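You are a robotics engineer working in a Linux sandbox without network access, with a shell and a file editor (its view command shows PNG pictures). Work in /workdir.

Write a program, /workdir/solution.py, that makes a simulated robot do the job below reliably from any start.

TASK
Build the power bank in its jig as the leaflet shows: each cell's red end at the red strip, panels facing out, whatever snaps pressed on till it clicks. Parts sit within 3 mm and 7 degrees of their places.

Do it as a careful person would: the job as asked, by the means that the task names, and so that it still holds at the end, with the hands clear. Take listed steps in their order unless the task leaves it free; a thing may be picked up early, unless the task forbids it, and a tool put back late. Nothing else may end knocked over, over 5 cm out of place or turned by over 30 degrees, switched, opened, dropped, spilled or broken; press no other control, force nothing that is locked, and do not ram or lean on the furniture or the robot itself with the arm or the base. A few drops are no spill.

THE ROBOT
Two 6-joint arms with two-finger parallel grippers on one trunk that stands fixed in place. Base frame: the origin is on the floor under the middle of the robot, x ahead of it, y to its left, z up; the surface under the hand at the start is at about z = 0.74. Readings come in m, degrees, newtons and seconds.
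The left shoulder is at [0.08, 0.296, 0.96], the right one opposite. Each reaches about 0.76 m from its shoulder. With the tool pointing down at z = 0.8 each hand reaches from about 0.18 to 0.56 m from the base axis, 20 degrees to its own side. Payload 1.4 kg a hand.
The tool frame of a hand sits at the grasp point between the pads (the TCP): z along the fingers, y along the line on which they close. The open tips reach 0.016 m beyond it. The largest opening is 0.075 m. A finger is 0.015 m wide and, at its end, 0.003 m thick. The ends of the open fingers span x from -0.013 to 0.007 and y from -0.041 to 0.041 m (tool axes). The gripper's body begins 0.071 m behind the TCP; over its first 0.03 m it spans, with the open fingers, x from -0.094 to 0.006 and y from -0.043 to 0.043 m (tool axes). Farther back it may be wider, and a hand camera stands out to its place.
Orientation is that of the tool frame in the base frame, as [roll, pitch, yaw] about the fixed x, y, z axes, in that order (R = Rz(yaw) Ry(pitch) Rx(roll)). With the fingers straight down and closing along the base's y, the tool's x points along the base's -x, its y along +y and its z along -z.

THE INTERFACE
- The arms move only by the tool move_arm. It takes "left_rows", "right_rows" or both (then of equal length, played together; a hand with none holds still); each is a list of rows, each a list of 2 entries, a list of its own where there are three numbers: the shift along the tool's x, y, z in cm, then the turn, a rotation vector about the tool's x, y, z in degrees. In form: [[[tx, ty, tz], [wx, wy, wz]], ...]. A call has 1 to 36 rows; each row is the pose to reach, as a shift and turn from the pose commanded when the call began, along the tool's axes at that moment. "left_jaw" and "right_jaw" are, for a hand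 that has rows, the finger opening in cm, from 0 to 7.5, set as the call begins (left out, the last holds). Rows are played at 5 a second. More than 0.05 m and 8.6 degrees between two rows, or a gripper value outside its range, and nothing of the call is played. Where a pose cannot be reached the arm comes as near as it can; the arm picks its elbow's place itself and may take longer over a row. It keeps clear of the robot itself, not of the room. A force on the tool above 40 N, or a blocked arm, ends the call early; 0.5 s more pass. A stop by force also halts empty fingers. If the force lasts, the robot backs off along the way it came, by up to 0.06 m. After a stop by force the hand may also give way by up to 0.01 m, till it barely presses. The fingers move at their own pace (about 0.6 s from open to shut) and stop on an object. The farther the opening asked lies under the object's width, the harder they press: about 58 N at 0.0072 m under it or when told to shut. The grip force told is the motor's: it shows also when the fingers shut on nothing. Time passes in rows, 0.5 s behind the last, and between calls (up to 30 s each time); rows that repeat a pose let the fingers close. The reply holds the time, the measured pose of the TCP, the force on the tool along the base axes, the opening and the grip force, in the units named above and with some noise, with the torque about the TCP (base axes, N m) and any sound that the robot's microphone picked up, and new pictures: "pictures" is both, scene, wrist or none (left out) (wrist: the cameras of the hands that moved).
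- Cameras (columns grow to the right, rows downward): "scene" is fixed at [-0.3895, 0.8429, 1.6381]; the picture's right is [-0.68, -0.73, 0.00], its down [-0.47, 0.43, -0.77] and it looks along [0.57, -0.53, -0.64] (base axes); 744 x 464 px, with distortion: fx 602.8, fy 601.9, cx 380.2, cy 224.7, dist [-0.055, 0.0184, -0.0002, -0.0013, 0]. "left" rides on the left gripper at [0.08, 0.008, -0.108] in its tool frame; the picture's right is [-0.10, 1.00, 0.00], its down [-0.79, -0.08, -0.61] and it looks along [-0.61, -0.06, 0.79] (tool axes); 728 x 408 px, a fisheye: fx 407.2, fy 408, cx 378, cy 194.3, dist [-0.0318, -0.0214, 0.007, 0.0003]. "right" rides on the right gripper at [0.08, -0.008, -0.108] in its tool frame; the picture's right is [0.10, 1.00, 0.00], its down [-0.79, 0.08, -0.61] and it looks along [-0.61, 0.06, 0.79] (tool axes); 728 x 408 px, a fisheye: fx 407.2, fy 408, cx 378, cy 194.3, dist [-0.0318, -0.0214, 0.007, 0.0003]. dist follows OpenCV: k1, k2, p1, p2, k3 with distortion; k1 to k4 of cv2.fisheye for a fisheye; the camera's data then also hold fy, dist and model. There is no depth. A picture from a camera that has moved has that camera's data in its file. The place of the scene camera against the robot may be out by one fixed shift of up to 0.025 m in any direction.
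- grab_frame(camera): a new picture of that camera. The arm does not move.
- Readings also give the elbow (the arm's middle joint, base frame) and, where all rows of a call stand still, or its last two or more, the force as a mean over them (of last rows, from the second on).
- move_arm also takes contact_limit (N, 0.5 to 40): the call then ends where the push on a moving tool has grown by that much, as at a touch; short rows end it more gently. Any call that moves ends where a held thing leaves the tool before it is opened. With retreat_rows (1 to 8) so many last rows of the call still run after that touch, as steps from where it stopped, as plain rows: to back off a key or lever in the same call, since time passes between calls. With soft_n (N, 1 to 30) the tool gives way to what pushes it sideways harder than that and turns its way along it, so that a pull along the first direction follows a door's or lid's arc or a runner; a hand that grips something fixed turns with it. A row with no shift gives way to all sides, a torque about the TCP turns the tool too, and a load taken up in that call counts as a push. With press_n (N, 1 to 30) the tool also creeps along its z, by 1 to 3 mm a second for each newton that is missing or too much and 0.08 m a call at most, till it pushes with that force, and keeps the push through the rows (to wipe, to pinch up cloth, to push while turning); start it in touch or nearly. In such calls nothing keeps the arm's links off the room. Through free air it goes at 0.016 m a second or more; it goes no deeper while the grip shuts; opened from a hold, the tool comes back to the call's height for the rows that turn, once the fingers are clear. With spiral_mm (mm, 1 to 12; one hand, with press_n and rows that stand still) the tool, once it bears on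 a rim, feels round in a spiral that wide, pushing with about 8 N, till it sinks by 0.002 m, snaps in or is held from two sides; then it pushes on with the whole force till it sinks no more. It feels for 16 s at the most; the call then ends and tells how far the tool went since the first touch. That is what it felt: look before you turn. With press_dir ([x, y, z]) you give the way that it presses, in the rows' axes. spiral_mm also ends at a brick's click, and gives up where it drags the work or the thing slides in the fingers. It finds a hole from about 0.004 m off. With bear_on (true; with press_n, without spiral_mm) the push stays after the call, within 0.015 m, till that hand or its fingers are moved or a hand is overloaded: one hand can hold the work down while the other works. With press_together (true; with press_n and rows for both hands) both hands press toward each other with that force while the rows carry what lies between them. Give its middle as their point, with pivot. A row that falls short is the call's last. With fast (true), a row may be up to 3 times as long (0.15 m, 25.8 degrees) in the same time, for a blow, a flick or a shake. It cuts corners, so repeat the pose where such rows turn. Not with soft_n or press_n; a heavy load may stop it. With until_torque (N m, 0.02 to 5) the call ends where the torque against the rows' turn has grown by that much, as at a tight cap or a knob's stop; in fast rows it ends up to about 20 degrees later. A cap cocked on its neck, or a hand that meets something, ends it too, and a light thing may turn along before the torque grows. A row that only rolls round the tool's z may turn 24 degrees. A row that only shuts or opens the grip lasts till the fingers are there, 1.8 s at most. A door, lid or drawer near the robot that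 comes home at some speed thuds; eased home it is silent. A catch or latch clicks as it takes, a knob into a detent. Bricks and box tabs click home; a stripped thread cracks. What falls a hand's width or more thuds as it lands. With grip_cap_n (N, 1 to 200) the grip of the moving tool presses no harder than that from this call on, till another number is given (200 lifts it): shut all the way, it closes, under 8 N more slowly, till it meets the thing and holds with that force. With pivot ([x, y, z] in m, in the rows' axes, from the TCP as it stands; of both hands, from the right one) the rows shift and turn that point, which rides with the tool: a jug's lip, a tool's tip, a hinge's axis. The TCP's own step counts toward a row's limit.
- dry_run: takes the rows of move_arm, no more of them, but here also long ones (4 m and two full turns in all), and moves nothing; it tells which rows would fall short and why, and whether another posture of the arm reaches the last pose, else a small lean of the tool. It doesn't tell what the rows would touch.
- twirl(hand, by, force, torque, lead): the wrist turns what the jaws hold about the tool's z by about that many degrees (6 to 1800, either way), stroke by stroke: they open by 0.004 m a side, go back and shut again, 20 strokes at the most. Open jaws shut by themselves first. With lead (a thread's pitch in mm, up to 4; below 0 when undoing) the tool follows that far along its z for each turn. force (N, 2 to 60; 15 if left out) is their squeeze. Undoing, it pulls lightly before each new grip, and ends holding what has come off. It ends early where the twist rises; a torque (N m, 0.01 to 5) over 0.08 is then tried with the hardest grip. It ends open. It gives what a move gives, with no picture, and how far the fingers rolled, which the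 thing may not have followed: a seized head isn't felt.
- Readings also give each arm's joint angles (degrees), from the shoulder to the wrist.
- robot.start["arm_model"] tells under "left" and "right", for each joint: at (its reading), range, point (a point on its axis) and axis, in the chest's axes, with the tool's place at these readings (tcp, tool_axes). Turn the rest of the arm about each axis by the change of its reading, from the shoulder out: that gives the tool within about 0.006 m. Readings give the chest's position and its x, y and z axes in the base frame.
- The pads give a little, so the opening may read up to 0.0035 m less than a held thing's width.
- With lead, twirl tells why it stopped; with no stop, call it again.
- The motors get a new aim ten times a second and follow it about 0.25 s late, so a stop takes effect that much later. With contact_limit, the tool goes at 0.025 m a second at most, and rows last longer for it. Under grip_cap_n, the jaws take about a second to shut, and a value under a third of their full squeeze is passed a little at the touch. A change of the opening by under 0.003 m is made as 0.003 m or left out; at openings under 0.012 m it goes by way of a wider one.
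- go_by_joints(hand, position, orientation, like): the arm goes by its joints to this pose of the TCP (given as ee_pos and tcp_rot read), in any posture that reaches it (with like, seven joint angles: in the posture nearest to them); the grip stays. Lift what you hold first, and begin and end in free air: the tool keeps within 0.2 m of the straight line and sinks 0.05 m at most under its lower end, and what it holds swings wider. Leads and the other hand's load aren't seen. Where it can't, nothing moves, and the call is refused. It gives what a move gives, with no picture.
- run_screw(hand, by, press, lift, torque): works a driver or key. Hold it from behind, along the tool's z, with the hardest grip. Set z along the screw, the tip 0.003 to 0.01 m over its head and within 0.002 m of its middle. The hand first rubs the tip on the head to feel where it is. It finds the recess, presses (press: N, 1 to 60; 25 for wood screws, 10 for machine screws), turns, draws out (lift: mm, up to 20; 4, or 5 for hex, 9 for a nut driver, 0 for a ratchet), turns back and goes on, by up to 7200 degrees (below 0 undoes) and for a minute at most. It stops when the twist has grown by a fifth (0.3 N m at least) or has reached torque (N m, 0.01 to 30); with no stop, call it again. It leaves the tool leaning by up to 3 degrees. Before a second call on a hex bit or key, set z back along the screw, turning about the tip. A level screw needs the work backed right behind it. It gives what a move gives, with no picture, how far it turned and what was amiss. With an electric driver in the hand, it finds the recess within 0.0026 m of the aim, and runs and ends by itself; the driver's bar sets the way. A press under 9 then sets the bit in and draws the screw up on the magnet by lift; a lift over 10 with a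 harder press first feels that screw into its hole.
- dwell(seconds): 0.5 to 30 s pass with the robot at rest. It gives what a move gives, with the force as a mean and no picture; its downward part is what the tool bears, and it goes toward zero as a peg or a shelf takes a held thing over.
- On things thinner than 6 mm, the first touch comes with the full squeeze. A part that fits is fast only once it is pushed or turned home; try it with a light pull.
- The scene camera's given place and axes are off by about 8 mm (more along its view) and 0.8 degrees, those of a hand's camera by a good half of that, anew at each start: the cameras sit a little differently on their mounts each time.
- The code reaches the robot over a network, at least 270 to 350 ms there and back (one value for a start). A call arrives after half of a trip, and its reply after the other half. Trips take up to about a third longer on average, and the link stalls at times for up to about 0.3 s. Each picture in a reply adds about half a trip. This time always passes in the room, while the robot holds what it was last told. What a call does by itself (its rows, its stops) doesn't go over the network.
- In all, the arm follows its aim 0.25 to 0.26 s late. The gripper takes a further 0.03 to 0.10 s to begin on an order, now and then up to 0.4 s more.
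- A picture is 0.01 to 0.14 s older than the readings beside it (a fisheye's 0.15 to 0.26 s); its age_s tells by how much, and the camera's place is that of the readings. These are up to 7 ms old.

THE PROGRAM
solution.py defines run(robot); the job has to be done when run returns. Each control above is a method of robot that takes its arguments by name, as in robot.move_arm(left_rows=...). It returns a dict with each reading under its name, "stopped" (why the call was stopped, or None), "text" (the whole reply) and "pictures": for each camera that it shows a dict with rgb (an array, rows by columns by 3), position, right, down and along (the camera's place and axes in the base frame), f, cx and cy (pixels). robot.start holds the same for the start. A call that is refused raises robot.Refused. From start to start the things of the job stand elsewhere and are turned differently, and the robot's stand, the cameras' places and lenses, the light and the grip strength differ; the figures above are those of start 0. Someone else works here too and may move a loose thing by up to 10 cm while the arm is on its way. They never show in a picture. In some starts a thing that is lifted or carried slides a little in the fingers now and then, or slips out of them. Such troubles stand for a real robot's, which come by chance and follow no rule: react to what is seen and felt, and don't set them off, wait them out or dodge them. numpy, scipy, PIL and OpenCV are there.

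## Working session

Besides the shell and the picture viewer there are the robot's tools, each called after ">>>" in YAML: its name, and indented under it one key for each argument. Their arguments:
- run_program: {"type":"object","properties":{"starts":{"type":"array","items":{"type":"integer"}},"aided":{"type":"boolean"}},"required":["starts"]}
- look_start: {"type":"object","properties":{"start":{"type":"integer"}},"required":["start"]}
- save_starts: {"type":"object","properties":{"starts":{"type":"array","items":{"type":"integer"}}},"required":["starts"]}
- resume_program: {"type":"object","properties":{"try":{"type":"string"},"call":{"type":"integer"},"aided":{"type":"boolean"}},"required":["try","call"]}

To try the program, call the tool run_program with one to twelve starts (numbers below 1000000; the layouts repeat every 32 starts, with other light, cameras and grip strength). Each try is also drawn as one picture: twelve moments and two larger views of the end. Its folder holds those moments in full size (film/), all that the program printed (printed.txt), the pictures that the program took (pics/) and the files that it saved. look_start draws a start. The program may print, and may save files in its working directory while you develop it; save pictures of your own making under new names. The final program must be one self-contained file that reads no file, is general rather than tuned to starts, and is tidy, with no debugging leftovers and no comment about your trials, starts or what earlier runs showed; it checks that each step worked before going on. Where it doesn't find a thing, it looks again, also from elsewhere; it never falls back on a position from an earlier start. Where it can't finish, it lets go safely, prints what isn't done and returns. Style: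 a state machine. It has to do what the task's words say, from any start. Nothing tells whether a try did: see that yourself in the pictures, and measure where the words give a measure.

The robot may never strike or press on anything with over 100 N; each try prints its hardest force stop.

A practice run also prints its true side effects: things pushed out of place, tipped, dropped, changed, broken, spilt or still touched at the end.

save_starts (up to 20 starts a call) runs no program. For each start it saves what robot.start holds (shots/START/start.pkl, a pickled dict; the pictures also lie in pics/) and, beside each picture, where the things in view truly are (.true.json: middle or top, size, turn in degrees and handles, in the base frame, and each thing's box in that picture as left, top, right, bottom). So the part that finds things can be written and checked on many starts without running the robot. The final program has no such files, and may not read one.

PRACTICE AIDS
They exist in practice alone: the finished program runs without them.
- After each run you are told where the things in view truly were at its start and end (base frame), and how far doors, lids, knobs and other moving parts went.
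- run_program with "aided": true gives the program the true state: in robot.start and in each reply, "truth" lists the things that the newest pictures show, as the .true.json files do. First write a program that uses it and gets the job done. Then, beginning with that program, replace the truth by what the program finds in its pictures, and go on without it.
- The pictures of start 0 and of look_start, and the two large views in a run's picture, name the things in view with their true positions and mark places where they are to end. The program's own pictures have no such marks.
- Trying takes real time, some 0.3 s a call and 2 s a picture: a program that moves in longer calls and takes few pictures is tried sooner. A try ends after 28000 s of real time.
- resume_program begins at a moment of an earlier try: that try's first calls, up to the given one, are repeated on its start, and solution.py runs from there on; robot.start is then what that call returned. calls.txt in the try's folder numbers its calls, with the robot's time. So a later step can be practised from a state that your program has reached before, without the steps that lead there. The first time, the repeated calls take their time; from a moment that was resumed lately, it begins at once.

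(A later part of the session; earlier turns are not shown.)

```bash
cd /workdir; cat src/d_models.py src/e_kinematics.py src/g_parts.py
```

```text
# ---------------------------------------------------------------- what the things look like (mm)
# All frames are turned like the housing's: x toward its port end, y toward its red side, z up.

GREY, FLOOR, METAL = (150, 152, 152), (122, 124, 124), (135, 126, 120)
WOOD, DARK_WOOD, PEG = (190, 140, 80), (125, 85, 48), (100, 65, 35)
RED, BLACK, WHITE, ORANGE = (185, 32, 26), (46, 44, 42), (208, 198, 185), (220, 100, 15)
GREEN, DARK_GREEN, YELLOW, BLUE, BRASS = (55, 160, 85), (25, 115, 55), (205, 175, 20), (40, 80, 140), (205, 160, 95)
SCREEN, LAMP_RIM = (25, 30, 40), (140, 135, 130)
BOTH = (-1, 1)
BAY, PITCH = -18.0, 22.17
BAYS = [BAY + (i - 2.5) * PITCH for i in range(6)]


def jig_shape():
    boxes = [(-119, 119, -53.9, 53.9, 0, 6, DARK_WOOD)]
    for s in BOTH:
        for e in BOTH:
            boxes += [(109.7 * e, 119.8 * e, 22.1 * s, 52.1 * s, 6, 13.2, DARK_WOOD),
                      (75.2 * e, 109.7 * e, 41.7 * s, 52.1 * s, 6, 13.2, DARK_WOOD)]
    return Shape(boxes)


def housing_shape():
    """Its origin lies on the table under its middle."""
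    boxes, pins = [(-108, 108, -40, 40, 6, 9, FLOOR)], []
    boxes += [(BAY + i * PITCH - 1.3, BAY + i * PITCH + 1.3, -32.5, 32.5, 9, 17.6, GREY) for i in range(-3, 4)]
    for s in BOTH:
        boxes += [(BAY - 3 * PITCH, BAY + 3 * PITCH, 22 * s, 31 * s, 9, 9.05, RED if s > 0 else BLACK),
                  (-108, 108, 37.05 * s, 40.05 * s, 6, 19.9, GREY), (63.5, 95.5, 15 * s, 24 * s, 9, 12.95, GREY)]
        pins.append((2, (71, 19.3 * s, 15.1), 1.6, 2.15, GREY))
        for e in BOTH:
            post, stop = BAY + 74 * e, BAY + 72 * e
            pins.append((2, (post, 16 * s, 29.6), 1.8, 1.9, GREY))
            boxes += [(post - 4, post + 4, 10 * s, 22 * s, 9, 27.7, GREY),
                      (stop - 1.35, stop + 1.35, 30.2 * s, 37.05 * s, 9, 17.5, GREY),
                      (106 * e, 108 * e, 26 * s, 37.05 * s, 9, 19.7, GREY),
                      (98.1 * e, 100.8 * e, 26 * s, 37.05 * s, 9, 19.7, GREY),
                      (100.8 * e, 106 * e, 30.6 * s, 37.05 * s, 9, 19.7, GREY)]
    return Shape(boxes, pins)


def cell_tray_shape():
    """Its origin lies on the table under the red strip's holder."""
    boxes = [(-139.3, 139.3, -161, 28.1, 0, 8, WOOD)]
    for s in BOTH:
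        for e in BOTH:
            boxes += [(48.2 * e, 62 * e, y + 2.4 * s, y + 10.3 * s, 8, 14.1, DARK_WOOD) for y in (0, -46)]
            for x in np.arange(-120, 121, 48) + 8.2 * s:
                boxes.append((x - 1.8, x + 1.8, 16.3 * e - 120, 27.7 * e - 120, 8, 11.2, PEG))
    return Shape(boxes)


def part_tray_shape():
    """Its origin lies on the table under the circuit board's holder."""
    boxes = [(-134.6, 144.4, -41, 148.3, 0, 8, WOOD)]
    for s in BOTH:
        boxes += [(5 + 45.2 * s, 5 + 54.9 * s, 61.7, 136.4, 8, 15.7, DARK_WOOD), (-10, 10, 7 * s, 15 * s, 8, 15.7, DARK_WOOD)]
        boxes += [(x + 2.7 * s, x + 10.5 * s, 16.1 * e, 27.9 * e, 8, 14.1, DARK_WOOD) for x in (-115, -65) for e in BOTH]
    return Shape(boxes)


def strip_shape(colour):
    pads = [(x - BAY - 4.5, x - BAY + 4.5, -1.85, 1.85, -5.2, 6.4, BRASS) for x in BAYS]
    return Shape([(-70, 70, -1.62, 1.62, -8.6, 8.6, colour)] + pads)


def cell_shape():
    return Shape(cylinders=[(1, (0, -4.95, 0), 8.9, 27.55, GREEN), (1, (0, 27.55, 0), 8.9, 4.95, RED),
                            (1, (0, -32.5, 0), 7, 0.05, (170, 130, 90)), (1, (0, 32.5, 0), 4.2, 0.05, (150, 110, 75))])


def board_shape():
    boxes = [(-17, 17, -24, 24, -5, -3.6, DARK_GREEN), (-14.8, -3.2, -12.9, 12.9, -3.6, -0.6, BLACK)]
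    boxes += [(2.8, 17, 2.25 * s, 16.7 * s, -3.6, 4.9, METAL) for s in BOTH]
    return Shape(boxes, [(2, (-9, 19.5 * s, -3.6), 2.46, 0.05, (110, 85, 60)) for s in BOTH], step=1.5)


def display_shape():
    return Shape([(-7, 7, -13.5, 13.5, -6.9, 6.9, WHITE), (-5.65, 5.65, -12.1, 12.1, 6.9, 6.95, SCREEN)], step=1)


def lamp_panel_shape():
    lamps = [(0, (-out, y, 0), radius, 0.05, colour) for y in (-15.2, 0, 15.2)
             for out, radius, colour in ((1.8, 6.4, LAMP_RIM), (1.85, 3.1, YELLOW))]
    return Shape([(-1.8, 1.8, -30, 30, -12.1, 12.1, WHITE)], lamps, step=1.5)


def port_panel_shape():
    ports = [(1.8, 1.85, 3.4 * s, 15.6 * s, -6.3, -0.5, BLACK) for s in BOTH]
    return Shape([(-1.8, 1.8, -30, 30, -12.1, 12.1, ORANGE)] + ports, step=1.5)


def bar_shape():
    return Shape([(-80, 80, -6, 6, -2.5, 2.5, YELLOW)], [(2, (74.1 * s, 0, 2.5), 2.47, 0.05, (85, 70, 25)) for s in BOTH])


def lid_shape():
    boxes = [(-108, 108, -39.8, 39.8, -22, -6, BLUE), (-47.2, 47.2, -6.7, 6.7, 10.4, 19.2, BLACK),
             (62, 80, -15.4, 15.4, -6, -5.95, BLACK)]
    boxes += [(37.3 * s, 47.5 * s, -5.5, 5.5, -6, 10.4, BLUE) for s in BOTH]
    return Shape(boxes, [(2, (-78.2, 0, -3.3), 2.5, 2.7, WHITE)])


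def button_shape():
    return Shape(cylinders=[(2, (0, 0, 0), 7.5, 5.35, RED)], step=1)


# ---------------------------------------------------------------- the arms' geometry

SHOULDER, UPPER_ARM, FOREARM, ELBOW_OFFSET, WRIST, HAND, TCP_OFFSET = 0.02, 0.264, 0.245, 0.06, 0.074, 0.1663, 0.0443
JOINT_LOW = np.array([-140, -88, 24, -88, -88, -118]) * DEG
JOINT_HIGH = np.array([140, 118, 175, 88, 88, 118]) * DEG
STIFFNESS = np.array([80, 78, 78, 11, 10, 10.0])
LINKS = [(Z, SHOULDER * X), (Y, UPPER_ARM * Z), (Y, FOREARM * Z - ELBOW_OFFSET * X), (Y, WRIST * Z), (X, 0 * Z),
         (Z, TCP_OFFSET * X + HAND * Z)]
LINK_WEIGHTS = np.array([0, 14.7, 9.8, 4.4, 3.9, 6.9])
DOWN = np.diag([-1.0, 1, -1])


def pointing(yaw, pitch=0.0, roll=0.0):
    """A tool's orientation (degrees): fingers down and camera toward the robot, then leant outward and turned."""
    return rot(Z * yaw * DEG) @ rot(-Y * pitch * DEG) @ rot(X * roll * DEG) @ DOWN


def chain(q):
    """The tool's pose, and each joint's place and axis, as seen from the arm's base."""
    R, p, places, axes = np.eye(3), np.zeros(3), [], []
    for (axis, link), angle in zip(LINKS, q):
        places.append(p)
        axes.append(R @ axis)
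        R = R @ rot(axis * angle)
        p = p + R @ link
    return pose(R, p), np.array(places), np.array(axes)


def gravity_torques(q):
    T, places, axes = chain(q)
    centres = np.vstack([(places[:4] + places[1:5]) / 2, places[5] + 0.02 * T[:3, 2], places[5] + T[:3, :3] @ [0.02, 0, 0.06]])
    moments = np.cumsum((centres * LINK_WEIGHTS[:, None])[::-1], 0)[::-1] - places * np.cumsum(LINK_WEIGHTS[::-1])[::-1, None]
    return axes[:, 1] * moments[:, 0] - axes[:, 0] * moments[:, 1]


def solve_joints(T):
    """Joint angles for one pose or an array of them; beyond reach the elbow's angle falls below its range."""
    R = T[..., :3, :3]
    wrist = T[..., :3, 3] - R @ LINKS[5][1]
    swing = np.arctan2(wrist[..., 1], wrist[..., 0])
    c, s = np.cos(swing)[..., None], np.sin(swing)[..., None]
    outward, sideways, upward = c * R[..., 0, :] + s * R[..., 1, :], c * R[..., 1, :] - s * R[..., 0, :], R[..., 2, :]
    lean = -np.arcsin(sideways[..., 2].clip(-1, 1))
    slope = np.arctan2(outward[..., 2], upward[..., 2]) % (2 * np.pi)
    spin = np.arctan2(sideways[..., 0], sideways[..., 1])
    out = np.hypot(wrist[..., 0], wrist[..., 1]) - SHOULDER - WRIST * np.sin(slope)
    rise = wrist[..., 2] - WRIST * np.cos(slope)
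    forearm = np.hypot(FOREARM, ELBOW_OFFSET)
    bend = np.arccos(((out ** 2 + rise ** 2 - UPPER_ARM ** 2 - forearm ** 2) / (2 * UPPER_ARM * forearm)).clip(-1, 1))
    shoulder = np.arctan2(out, rise) - np.arctan2(forearm * np.sin(bend), UPPER_ARM + forearm * np.cos(bend))
    elbow = bend + np.arctan2(ELBOW_OFFSET, FOREARM)
    return np.stack([swing, shoulder, elbow, slope - shoulder - elbow, lean, spin], -1)


def leeway(q):
    """How far the joints are from their limits."""
    return np.minimum(q - JOINT_LOW, JOINT_HIGH - q).min(-1)


# ---------------------------------------------------------------- the parts, their seats and the ways to hold them

PAD_OUTLINE = np.array([(6.8, 16), (-5, 16), (-17, 2), (-26, -11)]) * MM
PAD = 11 * MM * Z
HALF_TURN = turn(Z, np.pi)
EITHER_WAY = (np.eye(4), HALF_TURN)


class Grasps:
    """Poses of the tool in a part's frame, each with the width that it grips and a cost."""

    def __init__(self):
        self.poses, self.widths, self.costs = np.zeros((0, 4, 4)), np.zeros(0), np.zeros(0)

    def add(self, T, width, cost):
        self.poses, self.widths = np.vstack([self.poses, [T]]), np.r_[self.widths, width * MM]
        self.costs = np.r_[self.costs, cost]

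    def from_above(self, across, width, spots, down=-Z):
        """Grasps that close along `across`, at several leans. A spot (x, y, z, cost) is where the fingertips reach."""
        for y in (across, -across):
            for pitch in range(-35, 36, 7):
                R = np.column_stack([np.cross(y, down), y, down]) @ rot(-Y * pitch * DEG)
                corners = PAD_OUTLINE[:, :1] * R[:, 0] + PAD_OUTLINE[:, 1:] * R[:, 2]
                pad = R @ PAD
                pad += down * ((corners @ down).max() - pad @ down)
                for *spot, cost in spots:
                    self.add(pose(R, np.array(spot) * MM - pad), width, cost + (pitch / 30) ** 2)
        return self

    def all_round(self, width, depths):
        """Grasps that close along y and come from any side. A depth (mm, cost) is how far the tips pass the middle."""
        for side in np.eye(4), HALF_TURN:
            for angle in np.arange(0, 360, 7.5) * DEG:
                for depth, cost in depths:
                    self.add(turn(Y, angle) @ side @ shift(-MM, 0, depth * MM - TIP), width, cost + np.sin(2 * angle) ** 2 / 2)
        return self


@dataclass(eq=False)
class Kind:
    """What the parts of one kind have in common; lengths in millimetres."""

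    name: str
    shape: Shape
    hue: str                    # the colour to look for
    grasps: Grasps
    seats: list                 # in the housing
    entry: float                # how far over its seat it meets its guides
    drop: float                 # how far over its seat it may be let go
    presses: list               # where to press on its top
    rests: tuple = (np.eye(4),)  # the turns in which it may lie; the first is upright
    twins: tuple = (np.eye(4),)  # the turns that leave it as it was
    axle: np.ndarray = None     # about which it is round
    roll: int = 25              # how far the hand may lean sideways when it takes the part
    stands: bool = True         # whether it can be put down upright on the table

    def __post_init__(self):
        self.seats = [shift(*np.array(seat) * MM) for seat in self.seats]
        self.entry, self.drop, self.presses = self.entry * MM, self.drop * MM, np.array(self.presses) * MM
        self.area = 0.25 * np.sort(self.shape.bounds[1] - self.shape.bounds[0])[[0, 2]].prod()

    def half_height(self, T):
        return -(self.shape.points @ T[2, :3]).min()

    def stances(self, T):
        """The poses that look like T and suit the grasps: a round part may be spun about its axle."""
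        if self.axle is None:
            return [T]
        spins = T @ np.array([turn(self.axle, angle) for angle in np.arange(0, 360, 3) * DEG])
        if abs(T[2, :3] @ self.axle) > 0.9:
            return spins[:60:6]
        return [spins[(spins[:, 2, :3] @ np.roll(self.axle, 1)).argmax()]]


def quarter_turns(axis, quarters=(1, 2, 3)):
    return [np.eye(4)] + [turn(axis, q * np.pi / 2) for q in quarters]


def strip_kind(name, colour, hue, side):
    grasps = Grasps().from_above(Y, 3.3, [(x, 0, 0.6, (x / 45) ** 2) for x in np.arange(-55, 56, 11)])
    return Kind(name, strip_shape(colour), hue, grasps, [(BAY, 34.8 * side, 17.6)], 11, 3.5, [(-35, 0, 8.6), (35, 0, 8.6)],
                quarter_turns(X, [1]), EITHER_WAY, roll=40, stands=False)


def panel_kind(name, shape, hue, end):
    grasps = Grasps().from_above(X, 3.6, [(0, y, 1.5, (y / 15) ** 2) for y in np.arange(-14, 15, 7)])
    return Kind(name, shape, hue, grasps, [(103.4 * end, 0, 21.1)], 10.8, 3, [(0, 0, 12.1)], quarter_turns(Y, [1, 3]),
                roll=40, stands=False)


def cell_kind():
    grasps = Grasps().from_above(X, 18, [(0, y, -4, (y / 20) ** 2) for y in np.arange(-18, 19, 6)])
    grasps.from_above(Y, 65, [(0, 0, -4, 1.5)])
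    return Kind("cell", cell_shape(), "green", grasps, [(x, 0, 18) for x in BAYS], 17.3, 4.5, [(0, 0, 9)], axle=Y)


def board_kind():
    grasps = Grasps().from_above(Y, 48, [(x, 0, -7.7, (x / 10) ** 2) for x in (-6, -3, 0, 3, 6)])
    grasps.from_above(X, 34, [(0, y, -7.7, 2 + (y / 10) ** 2) for y in (-8, 0, 8)])
    return Kind("circuit board", board_shape(), "green", grasps, [(80, 0, 18)], 4.4, 1, [(-9, 0, -0.6)], quarter_turns(Y, [2]))


def display_kind():
    grasps = Grasps().all_round(27, [(3.5, 0), (1, 0.4)])
    grasps.from_above(X, 14, [(0, y, -3, 0.3 + (y / 8) ** 2) for y in (-5, 0, 5)])
    return Kind("display", display_shape(), "pale", grasps, [(71, 0, 24.5)], 3, 1, [(0, 0, 7)], quarter_turns(Y), EITHER_WAY)


def bar_kind():
    spots = [(x, 0, z, (x / 40) ** 2 + cost) for x in np.arange(-60, 61, 10) for z, cost in ((-2.8, 0), (-1.7, 0.3))]
    return Kind("bar", bar_shape(), "yellow", Grasps().from_above(Y, 12, spots), [(BAY, 16 * s, 30.2) for s in BOTH], 3.8, 1.5,
                [(-66, 0, 2.5), (66, 0, 2.5)], twins=EITHER_WAY, roll=40)


def lid_kind():
    grasps = Grasps().from_above(Y, 13.4, [(x, 0, 4, (x / 22) ** 2) for x in np.arange(-30, 31, 10)])
    return Kind("lid", lid_shape(), "blue", grasps, [(0, 0, 42)], 13.5, 2, [(0, 0, 20)], roll=55)


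def button_kind():
    grasps = Grasps().all_round(15, [(2.5, 0), (0.5, 0.4), (-1.5, 1)])
    return Kind("button", button_shape(), "red", grasps, [(-78.2, 0, 42)], 6, 1, [(0, 0, 5.4)], quarter_turns(Y, [1]),
                [turn(Z, angle * DEG) for angle in range(0, 360, 20)], axle=Z)


def kinds_in_order():
    """The kinds of parts by name, in the order of the leaflet."""
    kinds = [strip_kind("red strip", RED, "red", 1), strip_kind("black strip", BLACK, "black", -1), cell_kind(), board_kind(),
             display_kind(), panel_kind("lamp panel", lamp_panel_shape(), "pale", -1),
             panel_kind("port panel", port_panel_shape(), "orange", 1), bar_kind(), lid_kind(), button_kind()]
    return {kind.name: kind for kind in kinds}


class Body:
    """A thing in the room; a part also has its kind and, once built in, its seat."""

    def __init__(self, shape, T, kind=None, cov=None):
        self.shape, self.pose, self.kind, self.cov = shape, T, kind, cov
        self.seat, self.anchor = None, None

    def pin(self, arm, q):
        """Notes from where the pose was taken, so that it follows what is learnt about that arm."""
        self.anchor = arm, q, inv(arm.pose_at(q)) @ self.pose

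    @property
    def place(self):
        return self.pose[:3, 3]

    def distance(self, points):
        return self.shape.distance(apply(inv(self.pose), points))
```

```bash
cd /workdir; cat src/f_arm.py src/h_find.py 
```

```text
# An arm's errors: six joint offsets, three links' sag per newton metre, and its base's tilt and shift.
USUAL_ERRORS = np.r_[np.array([0, 0, -1.1, -0.2, 0, 0, 0.06, 0.3, 0.5, 0, -1]) * DEG, np.zeros(3)]
ERROR_SPREAD = np.r_[np.array([0.6, 0.6, 1, 1.8, 1.8, 2.5, 0.03, 0.08, 0.15, 0.3, 0.5]) * DEG, np.full(3, 3 * MM)]
ERRORS = len(USUAL_ERRORS)


def flex(q, errors):
    """By how much the links truly lie off the motors' angles."""
    return errors[:6] + np.r_[0, errors[6:9], 0, 0] * gravity_torques(q)


def stand(errors):
    return pose(rot(np.r_[errors[9:11], 0]), errors[11:])


def error_prior():
    """Mean and covariance of an arm's errors: they turn the hand by degrees, but largely cancel at the fingertips."""
    q = solve_joints(pose(DOWN, (0.36, 0, -0.16)))

    def tip(errors):
        return (stand(errors) @ chain(q + flex(q, errors))[0])[:3, 3]

    mixing = np.eye(ERRORS)
    mixing[11:, :11] = np.transpose([tip(USUAL_ERRORS) - tip(USUAL_ERRORS + 1e-5 * step) for step in mixing[:11]]) / 1e-5
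    return USUAL_ERRORS + np.r_[np.zeros(11), chain(q)[0][:3, 3] - tip(USUAL_ERRORS)], (mixing * ERROR_SPREAD ** 2) @ mixing.T


class Arm:
    """One arm: its readings, the joint angles last commanded, and what has been learnt of its errors."""

    def __init__(self, hand, start):
        self.hand, self.side = hand, SIDE[hand]
        self.base = shift(*np.array(start["chest position"]).round(3) + [0.06, 0.3 * self.side, 0])
        self.errors = error_prior()[0]
        self.mount, self.wood = nominal_mount(hand), None
        self.holding, self.grasp = None, None
        self.read(start)
        self.aim, self.bias, self.jaw = self.q, np.zeros(3), self.opening

    def read(self, reply):
        R = Rotation.from_euler("xyz", reply[self.hand + "_tcp_rot"], degrees=True).as_matrix()
        self.q = solve_joints(inv(self.base) @ pose(R, reply[self.hand + "_ee_pos"]))
        self.opening = reply[self.hand + "_width"]

    def pose_at(self, q, errors=None):
        errors = self.errors if errors is None else errors
        return self.base @ stand(errors) @ chain(q + flex(q, errors))[0]

    def joints_for(self, T):
        q = solve_joints(inv(self.base @ stand(self.errors)) @ T)
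        return q - flex(q - flex(q, self.errors), self.errors)

    def leeway(self, T):
        """The joints' leeway at one pose or an array of them."""
        sag = np.r_[0, self.errors[6:9] * [11, 4.6, 0], 0, 0]
        return leeway(solve_joints(inv(self.base @ stand(self.errors)) @ T) - self.errors[:6] - sag)

    @property
    def pose(self):
        return self.pose_at(self.q)

    def torques(self, q, force, point):
        """The joints' torques with which a point of the hand pushes with that force."""
        _, places, axes = chain(q)
        return np.cross(axes, point - self.base[:3, 3] - places) @ force


class View(Picture):
    """A picture with the arm's state at the time."""

    def __init__(self, arm, data):
        super().__init__(data)
        self.arm, self.q, self.opening, self.hues = arm, arm.q, arm.opening, None

    def mask_fingers(self):
        hide_fingers(self, inv(self.arm.mount), self.arm.hand, self.opening)
        return self

    @property
    def camera(self):
        return self.arm.pose_at(self.q) @ self.arm.mount

    @property
    def up(self):
        return self.camera[2, :3]

    def arm_doubt(self, T, mm=1.0, degrees=0.25):
        """What the arm's unknown errors add to the covariance of a pose T in the camera."""
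        return carried(spread(mm, degrees), inv(self.arm.mount @ T))


class Sighting:
    """A fixed thing's pose in one picture."""

    def __init__(self, view, fixture, fit):
        self.arm, self.q, self.fixture, self.T = view.arm, view.q, fixture, fit.T
        self.weight = np.linalg.inv(8 * fit.cov + view.arm_doubt(fit.T, 0.7, 0.2) + along_ray(fit.T, 12 * norm(fit.T[:3, 3]) ** 2))
        self.state = self.miss = self.jacobian = None


class Survey:
    """Both arms' errors and the places of the fixed things, adjusted to all sightings so far."""

    def __init__(self, arms):
        self.arms, self.fixtures, self.sightings = list(arms), [], []
        errors, cov = error_prior()
        self.state = self.guess = np.r_[errors, errors]
        self.cov = block_diag(cov, cov)
        self.belief = np.linalg.inv(self.cov)

    def add(self, fixture):
        self.fixtures.append(fixture)
        place = np.r_[fixture.pose[:2, 3], heading(fixture.pose)]
        self.state, self.guess = np.r_[self.state, place], np.r_[self.guess, place]
        self.belief = block_diag(self.belief, np.diag(np.array([0.1, 0.1, 20 * DEG]) ** -2))
        self.adjust()

    def entries(self, thing):
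        if thing in self.arms:
            return ERRORS * self.arms.index(thing) + np.arange(ERRORS)
        return 2 * ERRORS + 3 * self.fixtures.index(thing) + np.arange(3)

    def place(self, fixture, state):
        x, y, yaw = state[self.entries(fixture)]
        return pose(rot(Z * yaw), (x, y, TABLE_Z))

    def expect(self, arm, q, fixture):
        """The fixture's pose in the camera, and how that changes with the state."""
        def seen(state):
            return inv(arm.pose_at(q, state[self.entries(arm)]) @ arm.mount) @ self.place(fixture, state)

        T, jacobian = seen(self.state), np.zeros((6, len(self.state)))
        for i in np.r_[self.entries(arm), self.entries(fixture)]:
            jacobian[:, i] = to_twist(inv(T) @ seen(self.state + 1e-5 * np.eye(len(self.state))[i])) / 1e-5
        return T, jacobian

    def prior(self, view, fixture):
        T, jacobian = self.expect(view.arm, view.q, fixture)
        return T, 2 * jacobian @ self.cov @ jacobian.T + view.arm_doubt(T, 1.5, 0.4)

    def surprise(self, view, fixture, fit):
        T, cov = self.prior(view, fixture)
        miss = to_twist(inv(T) @ fit.T)
        return miss @ np.linalg.solve(cov + 6 * fit.cov, miss)

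    def learn(self, view, fixture, fit):
        self.sightings = [s for s in self.sightings if s.q is not view.q or s.fixture is not fixture]
        self.sightings.append(Sighting(view, fixture, fit))
        self.adjust()

    def adjust(self):
        for round_ in range(6):
            hessian, pull = self.belief, self.belief @ (self.guess - self.state)
            for s in self.sightings:
                if s.state is None or len(s.state) < len(self.state) or np.abs(s.state - self.state).max() > 0.01:
                    T, s.jacobian = self.expect(s.arm, s.q, s.fixture)
                    s.state, s.miss = self.state, to_twist(inv(T) @ s.T)
                miss = s.miss - s.jacobian @ (self.state - s.state)
                trust = 1 / (1 + miss @ s.weight @ miss / 15) if round_ else 1
                hessian = hessian + trust * s.jacobian.T @ s.weight @ s.jacobian
                pull = pull + trust * s.jacobian.T @ s.weight @ miss
            self.cov = np.linalg.inv(hessian)
            self.state = self.state + self.cov @ pull
        for arm in self.arms:
            arm.errors = self.state[self.entries(arm)]
        for fixture in self.fixtures:
            fixture.pose = self.place(fixture, self.state)


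# ---------------------------------------------------------------- finding things by their colour

HUES = ["other", "green", "blue", "red", "yellow", "orange", "pale", "black"]
HUE_OF = {GREEN: "green", DARK_GREEN: "green", BLUE: "blue", RED: "red", YELLOW: "yellow", ORANGE: "orange",
          WHITE: "pale", GREY: "pale", FLOOR: "pale", METAL: "pale", LAMP_RIM: "pale", BLACK: "black", SCREEN: "black"}
WORK_AREA = np.array([(0.13, -0.68), (1.2, 0.76)])


def chroma(rgb):
    logs = np.log(rgb.astype(np.float32) + 4)
    return np.stack([logs[..., 0] - logs[..., 1], logs[..., 1] - logs[..., 2], logs.mean(-1)], -1)


def wood_colour(views):
    """The table's colour as this camera shows it: the white balance for all its pictures."""
    values = np.vstack([chroma(view.rgb[::4, ::4])[view.hidden[::4, ::4] == 0] for view in views])
    return np.median(values[(abs(values[:, 0] - 0.33) < 0.22) & (abs(values[:, 1] - 0.52) < 0.28)], 0)


def hue_map(view):
    if view.hues is None:
        u, v, light = np.moveaxis(chroma(cv2.GaussianBlur(view.rgb, (0, 0), 0.7)) - view.arm.wood, -1, 0)
        tests = [(u < -0.55) & (v > -0.17), (u < -0.35) & (v < -0.6) & (light > -1.3), u > 0.62, (v > 0.55) & (u < 0.08),
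                 (v > 0.35) & (u > 0.22), (u < -0.09) & (v < -0.16) & (light > -0.9), (light < -0.9) & (u < 0.08) & (v < 0.05)]
        view.hues = np.select(tests, range(1, len(HUES))).astype(np.uint8)
    return view.hues


def hues_of(colours):
    hues = np.zeros(len(colours), np.uint8)
    for colour, hue in HUE_OF.items():
        hues[(colours == colour).all(1)] = HUES.index(hue)
    return hues


def hues_at(view, pixels):
    u, v = np.round(pixels[..., 0]).astype(int), np.round(pixels[..., 1]).astype(int)
    return hue_map(view)[v.clip(0, view.height - 1), u.clip(0, view.width - 1)]


def on_level(view, pixels, height):
    camera = view.camera
    rays = view.rays(pixels.astype(float)) @ camera[:3, :3].T
    return camera[:3, 3] + rays * ((height - camera[2, 3]) / np.minimum(rays[:, 2], -0.05))[:, None]


def hull_mask(view, shape, T, margin):
    """The pixels within a margin of the outline of a shape at the pose T in the camera."""
    mask = np.zeros_like(view.hidden)
    seen = apply(T, shape.points)
    pixels = view.project(seen[seen[:, 2] > 0.02])
    if len(pixels):
        cv2.fillConvexPoly(mask, cv2.convexHull(np.round(pixels).astype(np.int32)), 1)
        mask = cv2.dilate(mask, np.ones((2 * int(margin * view.focal[0] / norm(T[:3, 3]) + 3) + 1,) * 2, np.uint8))
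    return mask > 0


def stains(view, hue, taken, height, least, most=1.0):
    """Table points of each patch of that hue that is not taken and whose area lies between the limits."""
    mask = (hue_map(view) == HUES.index(hue)) & (view.hidden == 0) & ~taken
    _, labels, stats, _ = cv2.connectedComponentsWithStats(cv2.dilate(mask.astype(np.uint8), np.ones((5, 5), np.uint8)))
    for label in np.flatnonzero(stats[1:, cv2.CC_STAT_AREA] > 70) + 1:
        points = on_level(view, np.argwhere(mask & (labels == label))[:, ::-1], height)
        middle = np.median(points, 0)
        range_ = norm(middle - view.camera[:3, 3])
        inside = (middle[:2] > WORK_AREA[0]).all() and (middle[:2] < WORK_AREA[1]).all()
        if inside and range_ < 0.7 and least < len(points) * (range_ / view.focal[0]) ** 2 < most:
            yield points


def stencil(shape, rest):
    """Points on the top of a resting shape with their hues, and points round it."""
    corners = apply(rest, shape.points)
    low, high = corners.min(0), corners.max(0)
    draws = np.random.default_rng(0).uniform(low, high, (300, 3))
    eye, turned = 10 * Z, inv(rest)
    rays = unit(draws * [1, 1, 0] - eye)
    depth, colour, _ = shape.cast(apply(turned, eye), rays @ rest[:3, :3])
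    hues = hues_of(colour)
    chosen = np.flatnonzero(np.isfinite(depth) & (hues > 0))[:60]
    tops = eye + rays[chosen] * (depth[chosen, None] + min(3 * MM, (high - low).min() / 2))
    around = unit(np.random.default_rng(1).normal(size=(30, 2)))
    around = around / np.abs(around).max(1, keepdims=True) * (high[:2] + 7 * MM)
    return tops, hues[chosen], np.c_[around, np.zeros(30)]


def best_placing(view, shape, hue, rest, height, points, taken):
    """The place and turn in which a resting shape best covers a patch of colour."""
    tops, hues, around = stencil(shape, rest)
    probes = np.vstack([tops, around])
    rng, to_camera = np.random.default_rng(0), inv(view.camera)
    main = np.linalg.eigh(np.cov(points[:, :2].T))[1][:, 1]
    yaws = np.r_[rng.uniform(0, 2 * np.pi, 600), np.arctan2(main[1], main[0]) + rng.integers(0, 4, 300) * np.pi / 2]
    anchors = tops[rng.integers(0, len(tops), len(yaws))]
    turned = (anchors[:, 0] + 1j * anchors[:, 1]) * np.exp(1j * yaws)
    trials = np.c_[points[rng.integers(0, len(points), len(yaws)), :2] - np.c_[turned.real, turned.imag], yaws]
    for step in (6, 4, 2.5, 1.5, 1):
        flat = (probes[:, 0] + 1j * probes[:, 1]) * np.exp(1j * trials[:, 2:]) + trials[:, :1] + 1j * trials[:, 1:2]
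        pixels = view.project(apply(to_camera, np.stack(np.broadcast_arrays(flat.real, flat.imag, probes[:, 2] + height), -1)))
        found, shown = hues_at(view, pixels), view.shows(pixels)
        u, v = np.round(pixels).astype(int).transpose(2, 0, 1)
        shown &= ~taken[v.clip(0, view.height - 1), u.clip(0, view.width - 1)]
        n = len(tops)
        votes = (np.where(found[:, :n] == hues, 1, -0.5) * shown[:, :n]).mean(1)
        votes -= 0.5 * ((found[:, n:] == HUES.index(hue)) & shown[:, n:]).mean(1)
        best = trials[np.argsort(-votes)[:30]]
        sizes = step * MM * np.array([1, 1, 1 / np.abs(tops[:, :2]).max()])
        trials = np.vstack([best, np.repeat(best, 10, 0) + rng.normal(size=(300, 3)) * sizes])
    return pose(rot(Z * best[0, 2]), (*best[0, :2], height)) @ rest


def painted(view, shape, T, pixels):
    """The hue that a shape at the pose T in the camera gives each pixel, and its distance there."""
    depth, colour, _ = shape.cast(inv(T)[:3, 3], view.rays(pixels) @ T[:3, :3])
    return hues_of(colour), depth


def pixels_over(view, shape, T, margin=0):
    corners = view.project(apply(T, shape.points))
    return np.random.default_rng(0).uniform(corners.min(0) - margin, corners.max(0) + margin, (2000, 2))


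def likeness(view, shape, T, others=()):
    """How well the picture's colours agree with a shape at the pose T in the camera, and how much of it shows."""
    pixels = pixels_over(view, shape, T, 6)
    hues, depth = painted(view, shape, T, pixels)
    behind = render(others, view.rays(pixels), Z)[0]
    shown = (hues > 0) & view.shows(pixels) & (behind > depth - MM)
    if shown.sum() < 5:
        return 0.0, 0.0
    found = hues_at(view, pixels)
    beside = found[np.isinf(depth) & np.isinf(behind) & view.shows(pixels)]
    clutter = np.isin(beside, [np.bincount(hues[shown]).argmax(), HUES.index("pale")]).sum() / (len(beside) + 20)
    return (found[shown] == hues[shown]).mean() * min(1, 1.25 - clutter) ** 2, shown.sum() / (hues > 0).sum()


def contest(view, kind, T, rival):
    """From 1 to -1: how far the marks on a part speak for its pose T in the camera rather than the rival pose."""
    pixels = pixels_over(view, kind.shape, T)
    (first, near), (second, far) = painted(view, kind.shape, T, pixels), painted(view, kind.shape, rival, pixels)
    main = HUES.index(kind.hue)
    telling = ((first == main) != (second == main)) & np.isfinite(near + far) & view.shows(pixels)
    votes = (hues_at(view, pixels[telling]) == main) == (first[telling] == main)
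    area = np.ptp(pixels, axis=0).prod() / len(pixels)
    return (2 * votes.sum() - len(votes)) / (len(votes) + 60 / area)
```

```bash
cd /workdir; cat src/i_scene.py src/j_plan.py 
```

```text
CELL_TRAY_HOLDS = [("red strip", 0, 0, 17), ("black strip", 0, -46, 17)]
PART_TRAY_HOLDS = [("bar", 5, 75, 18.3), ("bar", 5, 123, 18.3), ("port panel", -65, 0, 20.3), ("circuit board", 0, 0, 20.7),
                   ("lamp panel", -115, 0, 20.3)]


class Scene:
    """What is known to be on the table."""

    def __init__(self, arms):
        self.survey = Survey(arms)
        self.housing, self.jig, self.leaflet = None, Body(jig_shape(), None), None
        self.trays, self.parts, self.tried = [], [], set()
        self.tray_kinds = [(cell_tray_shape(), CELL_TRAY_HOLDS), (part_tray_shape(), PART_TRAY_HOLDS)]

    def bodies(self, but=None):
        fixed = [self.housing, self.jig] if self.housing else []
        return [body for body in fixed + self.trays + self.parts if body is not but]

    def around(self, view, body):
        """The other bodies that may cover or back this one in a picture, with their poses in the camera."""
        reach, to_camera = norm(body.shape.bounds[1] - body.shape.bounds[0]) / 2 + 0.04, inv(view.camera)
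        return [(other.shape, to_camera @ other.pose) for other in self.bodies(body) if other.pose is not None and other.distance(body.place) < reach]

    def taken(self, view, also=()):
        """The pixels that known parts and the housing account for."""
        mask = np.zeros(view.hidden.shape, bool)
        for body in [self.housing, *self.parts, *also]:
            if body.seat is None:
                mask |= hull_mask(view, body.shape, inv(view.camera) @ body.pose, 2.5 * MM)
        return mask

    def floor(self, point):
        """The height of the table or tray at that point."""
        under = np.r_[point[:2], TABLE_Z + 4 * MM]
        return TABLE_Z + 8 * MM * any(tray.distance(under) < 0 for tray in self.trays)

    def sight(self, view, fixture):
        """Finds a fixed thing in a picture and learns from it; gives its pose in the camera if it shows well."""
        prior, cov = self.survey.prior(view, fixture)
        if prior[2, 3] < 0.05 or norm(prior[:3, 3]) > 0.58:
            return None
        fit = fit_shape(view, fixture.shape, prior, cov, view.up, self.around(view, fixture))
        if fit.count < 80 or fit.score < 0.47 or fit.cost > 40:
            return None
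        self.survey.learn(view, fixture, fit)
        self.refresh()
        return fit

    def refresh(self):
        """Keeps all things where the survey now puts them."""
        self.jig.pose = self.housing.pose
        for part in self.parts:
            if part.seat is not None:
                part.pose = self.housing.pose @ part.seat
            elif part.anchor:
                arm, q, held = part.anchor
                part.pose = arm.pose_at(q) @ held

    def adopt(self, fixture, views, fits):
        """Takes a fixed thing into the survey, from fits (merit, view, fit) and then from the other pictures."""
        fits = sorted(fits, key=lambda entry: -entry[0])
        fixture.pose, used = fits[0][1].camera @ fits[0][2].T, []
        self.survey.add(fixture)
        for merit, view, fit in fits:
            if merit > 0.7 * fits[0][0] and view not in used and self.survey.surprise(view, fixture, fit) < 30:
                self.survey.learn(view, fixture, fit)
                self.refresh()
                used.append(view)
        for _ in range(2):
            for view in sorted(views, key=lambda view: off_centre(view, fixture.place)):
                if view not in used and self.sight(view, fixture):
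                    used.append(view)

    def find_housing(self, views):
        shape, fits = housing_shape(), []
        for view in views:
            nothing = np.zeros(view.hidden.shape, bool)
            for points in stains(view, "pale", nothing, TABLE_Z + 15 * MM, 0.003, 0.04):
                placing = inv(view.camera) @ best_placing(view, shape, "pale", np.eye(4), TABLE_Z, points, nothing)
                for prior in placing, placing @ HALF_TURN:
                    cov = spread([9, 6, 5], [3, 3, 4]) + along_ray(prior, 25)
                    fit = fit_shape(view, shape, prior, cov, view.up, [(self.jig.shape, prior)])
                    fits.append((fit.merit * min(1, fit.count / 400), view, fit))
        if any(merit > 0.45 for merit, _, _ in fits):
            self.housing = Body(shape, None)
            self.adopt(self.housing, views, fits)

    def find_leaflet(self, views):
        """The leaflet's stand is the large pale thing behind the housing; all behind its foot is kept clear of."""
        frame, feet = self.housing.pose, []
        for view in views:
            pale = (hue_map(view) == HUES.index("pale")) & (view.hidden == 0) & ~self.taken(view)
            pale = cv2.morphologyEx(pale.astype(np.uint8), cv2.MORPH_OPEN, np.ones((3, 25), np.uint8))
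            x, y, _ = apply(inv(frame), on_level(view, np.argwhere(pale)[:, ::-1], TABLE_Z)).T
            behind = np.sort(y[(abs(x) < 0.25) & (0.12 < y) & (y < 0.4)])
            if len(behind) > 500:
                feet.append(behind[100])
        if feet:
            lean = shift(y=np.median(feet) - 10 * MM) @ turn(X, -10 * DEG)
            self.leaflet = Body(Shape([(-330, 330, 0, 300, -10, 300, WHITE)], step=50), frame @ lean)

    def find_tray(self, views, shape, holders):
        """Looks for a tray under the parts that stand in its holders: (kind, x, y) in millimetres."""
        fits = []
        for kind, x, y in holders:
            for part in [part for part in self.parts if part.kind is kind and part.seat is None]:
                view = min(views, key=lambda view: off_centre(view, part.place))
                for twin in kind.twins:
                    level = pose(rot(Z * heading(part.pose @ twin)), (*part.place[:2], TABLE_Z))
                    tray = Body(shape, level @ shift(-x * MM, -y * MM))
                    cov = carried(spread([3, 3, 5], 2), shift(x * MM, y * MM))
                    fit = fit_shape(view, shape, inv(view.camera) @ tray.pose, cov, view.up, self.around(view, tray), 1)
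                    fits.append((fit.merit * min(1, fit.count / 200), view, fit))
        best = max(fits, key=lambda entry: entry[0], default=(0,))
        if best[0] > 0.3:
            self.trays.append(Body(shape, None))
            self.adopt(self.trays[-1], views, [best])
            return self.trays[-1]

    def examine(self, view, part, mm=1.0):
        """Fits a loose part to a picture. Gives how well it matched, and how much the picture has to say."""
        prior, others = inv(view.camera) @ part.pose, self.around(view, part)
        if prior[2, 3] < 0.05 or norm(prior[:3, 3]) > 0.65:
            return 0.0, 0.0
        shown = likeness(view, part.shape, prior, others)[1]
        if shown < 0.35:
            return 0.0, 0.0
        fit = fit_shape(view, part.shape, prior, part.cov + view.arm_doubt(prior, mm, 0.3 * mm), view.up, others)
        match = np.sqrt(max(fit.merit, 0) * likeness(view, part.shape, fit.T, others)[0])
        if match > 0.45:
            part.pose, part.cov = view.camera @ fit.T, 4 * fit.cov + view.arm_doubt(fit.T, 0.5, 0.15)
            part.pin(view.arm, view.q)
        return match, shown * min(1, 0.25 / norm(prior[:3, 3])) ** 2

    def ground(self, part):
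        """Brings a part down on the table or tray, unless it clearly rests on something higher."""
        lowest = part.shape.points[(part.shape.points @ part.pose[2, :3]).argmin()]
        point = apply(part.pose, lowest)
        slope = np.r_[part.pose[2, :3], np.zeros(3)]
        gap, variance = point[2] - self.floor(point), slope @ part.cov @ slope + (1.2 * MM) ** 2
        if gap < 2.5 * np.sqrt(variance):
            part.pose = part.pose @ from_twist(-part.cov @ slope * gap / variance)
            part.pin(*part.anchor[:2])

    def candidate(self, view, kind, points, taken):
        """The pose of a part of that kind that best explains a patch of colour."""
        best, best_match = None, 0.0
        for rest in kind.rests:
            height = TABLE_Z + 6 * MM + kind.half_height(rest)
            part = Body(kind.shape, best_placing(view, kind.shape, kind.hue, rest, height, points, taken), kind)
            part.cov = carried(spread(2, 5 if kind.axle is None else [12, 12, 4]), inv(rest)) + along_ray(inv(view.camera) @ part.pose, 9)
            match = self.examine(view, part)[0]
            if match > best_match:
                best, best_match = part, match
        return best, best_match

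    def confirm(self, views, part):
        """Fits a part to the pictures that should show it best; gives how well they bear it out."""
        nearest = sorted(views, key=lambda view: -off_centre(view, part.place))[-4:]
        looks = np.array([self.examine(view, part, 2.5) for view in nearest[-1:] + nearest])[1:]
        if len(part.kind.twins) == 1:
            votes = [contest(view, part.kind, inv(view.camera) @ part.pose, inv(view.camera) @ part.pose @ HALF_TURN)
                     for view, (match, _) in zip(nearest, looks) if match > 0.45]
            if sum(votes) < -0.25:
                part.pose, part.cov = part.pose @ HALF_TURN, carried(part.cov, HALF_TURN)
                part.pin(*part.anchor[:2])
        return looks[:, 0] @ looks[:, 1] / (looks[:, 1].sum() + 0.02)

    def find(self, views, kind, guesses=()):
        """Adds the parts of a kind that are not known yet, as far as the pictures show them."""
        found = [Body(kind.shape, T, kind, spread(2, 1.5)) for T in guesses]
        merits = [self.confirm(views, part) for part in found]
        for view in views * 2:
            if sum(merit > 0.55 for merit in merits) >= self.missing(kind) + (not guesses):
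                break
            taken = self.taken(view, [part for part, merit in zip(found, merits) if merit > 0.45])
            for points in stains(view, kind.hue, taken, TABLE_Z + 12 * MM, kind.area, 60 * kind.area):
                mark = (view, kind, tuple(points.mean(0).round(2)))
                if mark in self.tried or self.leaflet and self.leaflet.distance(np.median(points, 0)) < 0:
                    continue
                self.tried.add(mark)
                part, match = self.candidate(view, kind, points, taken)
                if match > 0.45:
                    found.append(part)
                    merits.append(self.confirm(views, part))
        self.tried.clear()
        for merit, part in sorted(zip(merits, found), key=lambda entry: -entry[0]):
            apart = all(other.distance(part.place) > 0 for other in self.parts)
            if merit > 0.45 and apart and self.missing(kind):
                self.parts.append(part)
        return list(zip(merits, found))

    def take_stock(self, views, kinds):
        """Finds the parts that are still missing, and the trays that some of them come in."""
        for name in "lid", "bar", "cell", "red strip", "black strip", "port panel":
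            if self.missing(kinds[name]):
                self.find(views, kinds[name])
        for shape, holders in self.tray_kinds[:]:
            tray = self.find_tray(views, shape, [(kinds[name], x, y) for name, x, y, _ in holders])
            if tray:
                self.tray_kinds.remove((shape, holders))
                for name, *place in holders:
                    if self.missing(kinds[name]):
                        self.find(views, kinds[name], [tray.pose @ shift(*np.array(place) * MM)])
        for kind in kinds.values():
            if self.missing(kind):
                self.find(views, kind)
        for part in self.parts:
            if part.seat is None:
                self.ground(part)

    def missing(self, kind):
        return len(kind.seats) - sum(part.kind is kind for part in self.parts)


def off_centre(view, point):
    """Smaller for the pictures that show a point nearer and more in their middle."""
    seen = apply(inv(view.camera), point)
    return norm(seen) * (1 + angle_between(seen, np.array([0, -0.15, 1]))) + (not view.shows(view.project(seen), 30))


# ---------------------------------------------------------------- choosing a hand and a grasp

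def hand_surface():
    """Points on the shut hand in the tool's axes, and the way each moves along y as the hand opens."""
    points, sides = [], []
    for z in np.array([16, 13, 10, 6, 2, -4, -11, -18, -25, -33, -43, -53, -66]) * MM:
        back = np.interp(-z, np.r_[-FINGER_BACK[:, 2], 0.07], np.r_[FINGER_BACK[:, 0], -0.06])
        thickness = np.interp(-z, np.r_[-TIP, -FINGER_OUTER[:, 2]], np.r_[2.6 * MM, FINGER_OUTER[:, 1]])
        for x in np.linspace(back, 6.8 * MM, 4):
            points += [(x, side * y, z) for side in BOTH for y in (0, thickness)]
            sides += [-1, -1, 1, 1]
    body = [(x, y, z) for x in np.linspace(-94, 6, 5) for y in np.linspace(-46, 46, 5) for z in (-71, -101)]
    camera = [(80 + x, y, -108 + z) for x in (-18, 18) for y in (-26, 0, 26) for z in (-25, 8)]
    return np.vstack([points, np.array(body + camera) * MM]), np.r_[sides, np.zeros(len(body + camera))]


HAND_POINTS, HAND_SIDES = hand_surface()
HAND_CORNERS = HAND_POINTS[ConvexHull(HAND_POINTS[:, ::2]).vertices]
CHEST = Body(Shape([(-200, 120, -420, 420, 800, 1100, BLACK)], step=200), np.eye(4))
ROOMY = 8 * MM
LEAST_LEEWAY = 2.5 * DEG
DETOUR = 3.0


def hand_points(T, opening):
    """The hand's surface for one pose or an array of them."""
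    local = HAND_POINTS + np.multiply.outer(opening, np.outer(HAND_SIDES / 2, Y))
    return local @ np.swapaxes(T[..., :3, :3], -1, -2) + T[..., None, :3, 3]


def clearance(points, bodies):
    """For each set of points, how near it comes to the table or to any of the bodies, up to ROOMY."""
    gaps = np.minimum(points[..., 2].min(1) - TABLE_Z, ROOMY)
    first, last = points.min((0, 1), initial=np.inf), points.max((0, 1), initial=-np.inf)
    for body in bodies:
        corners = apply(body.pose, body.shape.corners)
        low, high = corners.min(0) - ROOMY, corners.max(0) + ROOMY
        if (last > low).all() and (first < high).all():
            sets, near = np.nonzero(((points > low) & (points < high)).all(2))
            np.minimum.at(gaps, sets, body.distance(points[sets, near]))
    return gaps


def reach_costs(arm, T):
    room = arm.leeway(T)
    return np.where(room > LEAST_LEEWAY, np.maximum(0, 1 - room / (14 * DEG)) ** 2, np.inf)


def crowding(arm, T, openings, bodies, least, costs=0.0):
    """The cost of each pose of the hand for its nearness to the joints' limits and to other things."""
    costs = costs + reach_costs(arm, T)
    usable = np.flatnonzero(np.isfinite(costs))
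    gaps = clearance(hand_points(T[usable], openings[usable]), [*bodies, CHEST])
    costs[usable] += np.where(gaps > least, (np.maximum(0, least + 4 * MM - gaps) / (3 * MM)) ** 2, np.inf)
    return costs


def rolled(T, angle):
    """Tool poses leant sideways about their pads."""
    pads, axes = T[:, :3, 3] + T[:, :3, :3] @ PAD, unit(np.cross(T[:, :3, 1], Z))
    R, leant = Rotation.from_rotvec(axes * angle).as_matrix(), T.copy()
    leant[:, :3, :3] = R @ T[:, :3, :3]
    leant[:, :3, 3] = pads - leant[:, :3, :3] @ PAD
    return leant


def pick_costs(arm, kind, T, bodies, wanted):
    """For each wanted grasp of a part lying at T: the least cost, and the tool's pose and opening that give it."""
    grasps, part = kind.grasps, Body(kind.shape, T)
    costs, poses, openings = np.full(len(wanted), np.inf), grasps.poses.copy(), grasps.widths.copy()
    for roll in sorted(np.arange(-kind.roll, kind.roll + 1, 5), key=abs):
        for (play, price), stance in product(((14 * MM, 0), (8 * MM, 0.4), (4 * MM, 1.5)), kind.stances(T)):
            straight, price = stance @ grasps.poses, price + (roll / 18) ** 2
            chosen = np.flatnonzero(wanted & (straight[:, 2, 2] < -0.55) & (costs > price))
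            tool, opening = rolled(straight[chosen], roll * DEG), grasps.widths[chosen] + play
            cost = crowding(arm, tool, opening, [*bodies, part], 0.3 * MM, price)
            cost += reach_costs(arm, shift(z=25 * MM) @ tool)
            better = cost < costs[chosen]
            costs[chosen[better]], poses[chosen[better]] = cost[better], tool[better]
            openings[chosen[better]] = opening[better]
    return costs + grasps.costs, poses, openings


def put_costs(arm, grasps, widths, goal, bodies, drop):
    """For each grasp, the cost of bringing the part to the goal and letting it go a little above it."""
    tool = shift(z=drop) @ goal @ grasps
    steep = np.where(tool[:, 2, 2] < -0.55, (1 + tool[:, 2, 2]) * 3, np.inf)
    return crowding(arm, tool, widths + 1 * MM, bodies, -0.6 * MM, steep) + reach_costs(arm, shift(z=25 * MM) @ tool)


def eased(T):
    """Tool poses, turned back about their pads where they lean a little more than the table allows."""
    pitch = np.arctan2(-T[..., 2, 0], -T[..., 2, 2]).ravel()
    back = np.clip(pitch - pitch.clip(-32 * DEG, 38 * DEG), -15 * DEG, 15 * DEG)
    turns = np.tile(np.eye(4), (len(back), 1, 1))
    turns[:, :3, :3] = Rotation.from_rotvec(np.outer(back, Y)).as_matrix()
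    return T @ shift(*PAD) @ turns.reshape(T.shape) @ shift(*-PAD)


def table_costs(arm, T):
    """A rough cost of tool poses that take a part from the bare table."""
    lowest = (T[..., 2, :3] @ HAND_CORNERS.T).min(-1) + T[..., 2, 3]
    usable = (lowest > TABLE_Z + 0.5 * MM) & (T[..., 2, 2] < -0.55) & (abs(T[..., 2, 1]) < 0.1)
    return np.where(usable, reach_costs(arm, T), np.inf)


class Carry:
    """One pick and put: by which arm, with which grasp, and where the part is to go."""

    def __init__(self, cost=np.inf, arm=None, index=0, pick=None, opening=0.0, goal=None, final=True):
        self.cost, self.arm, self.index, self.pick, self.opening = cost, arm, index, pick, opening
        self.goal, self.final = goal, final


def cheapest(carries):
    return min(carries, key=lambda carry: carry.cost, default=Carry())


class Planner:
    """Finds the easiest way to bring a part to its seat, by way of the table where one grasp won't do."""

    def __init__(self, scene, part, seat):
        self.scene, self.part, self.kind, self.arms = scene, part, part.kind, scene.survey.arms
        self.bodies = scene.bodies(part) + [scene.leaflet] * bool(scene.leaflet)
        self.goals = [scene.housing.pose @ seat @ twin for twin in self.kind.twins]
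        self.seating = {arm: self.costs_to(arm, self.goals, self.kind.drop) for arm in self.arms}

    def costs_to(self, arm, goals, drop):
        grasps = self.kind.grasps
        return np.array([put_costs(arm, grasps.poses, grasps.widths, goal, self.bodies, drop) for goal in goals])

    def picks(self, arm, T, wanted):
        return pick_costs(arm, self.kind, T, self.bodies, wanted)

    def direct(self, T, arms):
        """The best carry from the pose T straight to the seat."""
        carries = []
        for arm in arms:
            picks, poses, openings = self.picks(arm, T, np.isfinite(self.seating[arm]).any(0))
            costs = self.seating[arm] + picks
            goal, index = np.unravel_index(costs.argmin(), costs.shape)
            carries.append(Carry(costs.min(), arm, index, poses[index], openings[index], self.goals[goal]))
        return cheapest(carries)

    def free_spots(self, count=8):
        """Places on the bare table, spread out and with as much room round them as there is."""
        spots = np.array([(x, y, TABLE_Z + 4 * MM) for x in np.arange(0.22, 0.56, 0.015) for y in np.arange(-0.5, 0.56, 0.015)])
        room = np.min([body.distance(spots) for body in self.bodies], 0) - norm(self.kind.shape.bounds[1, :2])
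        merits, chosen = np.minimum(room, 0.05) - 0.03 * abs(spots[:, 1]) - 0.05 * abs(spots[:, 0] - 0.33), []
        merits[room < 0] -= 0.02
        for _ in range(count):
            chosen.append(spots[merits.argmax()])
            merits[np.linalg.norm(spots - chosen[-1], axis=1) < 0.07] = -np.inf
        return chosen

    def stopovers(self):
        """Poses in which the part could rest on the table."""
        kind, poses = self.kind, []
        for x, y, _ in self.free_spots():
            for rest, yaw in product(kind.rests if kind.stands else (), np.arange(0, 360, 20) * DEG):
                T = pose(rot(Z * yaw), (x, y, TABLE_Z + kind.half_height(rest))) @ rest
                if min(body.distance(apply(T, kind.shape.points[::3])).min() for body in self.bodies) > 8 * MM:
                    poses.append(T)
        return np.array(poses)

    def detour(self, T, arms):
        """The best carry to a place on the table from which the seat can be reached."""
        grasps, stops = self.kind.grasps, self.stopovers()
        if not len(stops):
            return Carry()
        takes = stops[:, None] @ grasps.poses
        puts = eased(takes)
        take = {arm: table_costs(arm, takes) + grasps.costs for arm in self.arms}
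        put = {arm: table_costs(arm, puts) for arm in self.arms}
        onward = {arm: self.seating[arm].min(0) for arm in self.arms}
        for _ in range(2):
            worth = np.min([(take[arm] + onward[arm]).min(1) for arm in self.arms], 0)[:, None] + DETOUR
            onward = {arm: np.minimum(onward[arm], (put[arm] + worth).min(0)) for arm in self.arms}
        carries = []
        for arm in arms:
            picks, poses, openings = self.picks(arm, T, np.isfinite(put[arm] + worth).any(0))
            costs = put[arm] + worth + picks
            stop, index = np.unravel_index(np.argsort(costs, None)[:600], costs.shape)
            costs = crowding(arm, puts[stop, index], grasps.widths[index] + 8 * MM, self.bodies, 0, costs[stop, index])
            stop, index = stop[costs.argmin()], index[costs.argmin()]
            goal = puts[stop, index] @ inv(grasps.poses[index])
            goal[2, 3] = TABLE_Z + self.kind.half_height(goal)
            carries.append(Carry(costs.min(), arm, index, poses[index], openings[index], goal, False))
        return cheapest(carries)

    def plan(self, T, arms):
        carry = self.direct(T, arms)
        return carry if carry.cost < DETOUR + 1 else cheapest([carry, self.detour(T, arms)])
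```

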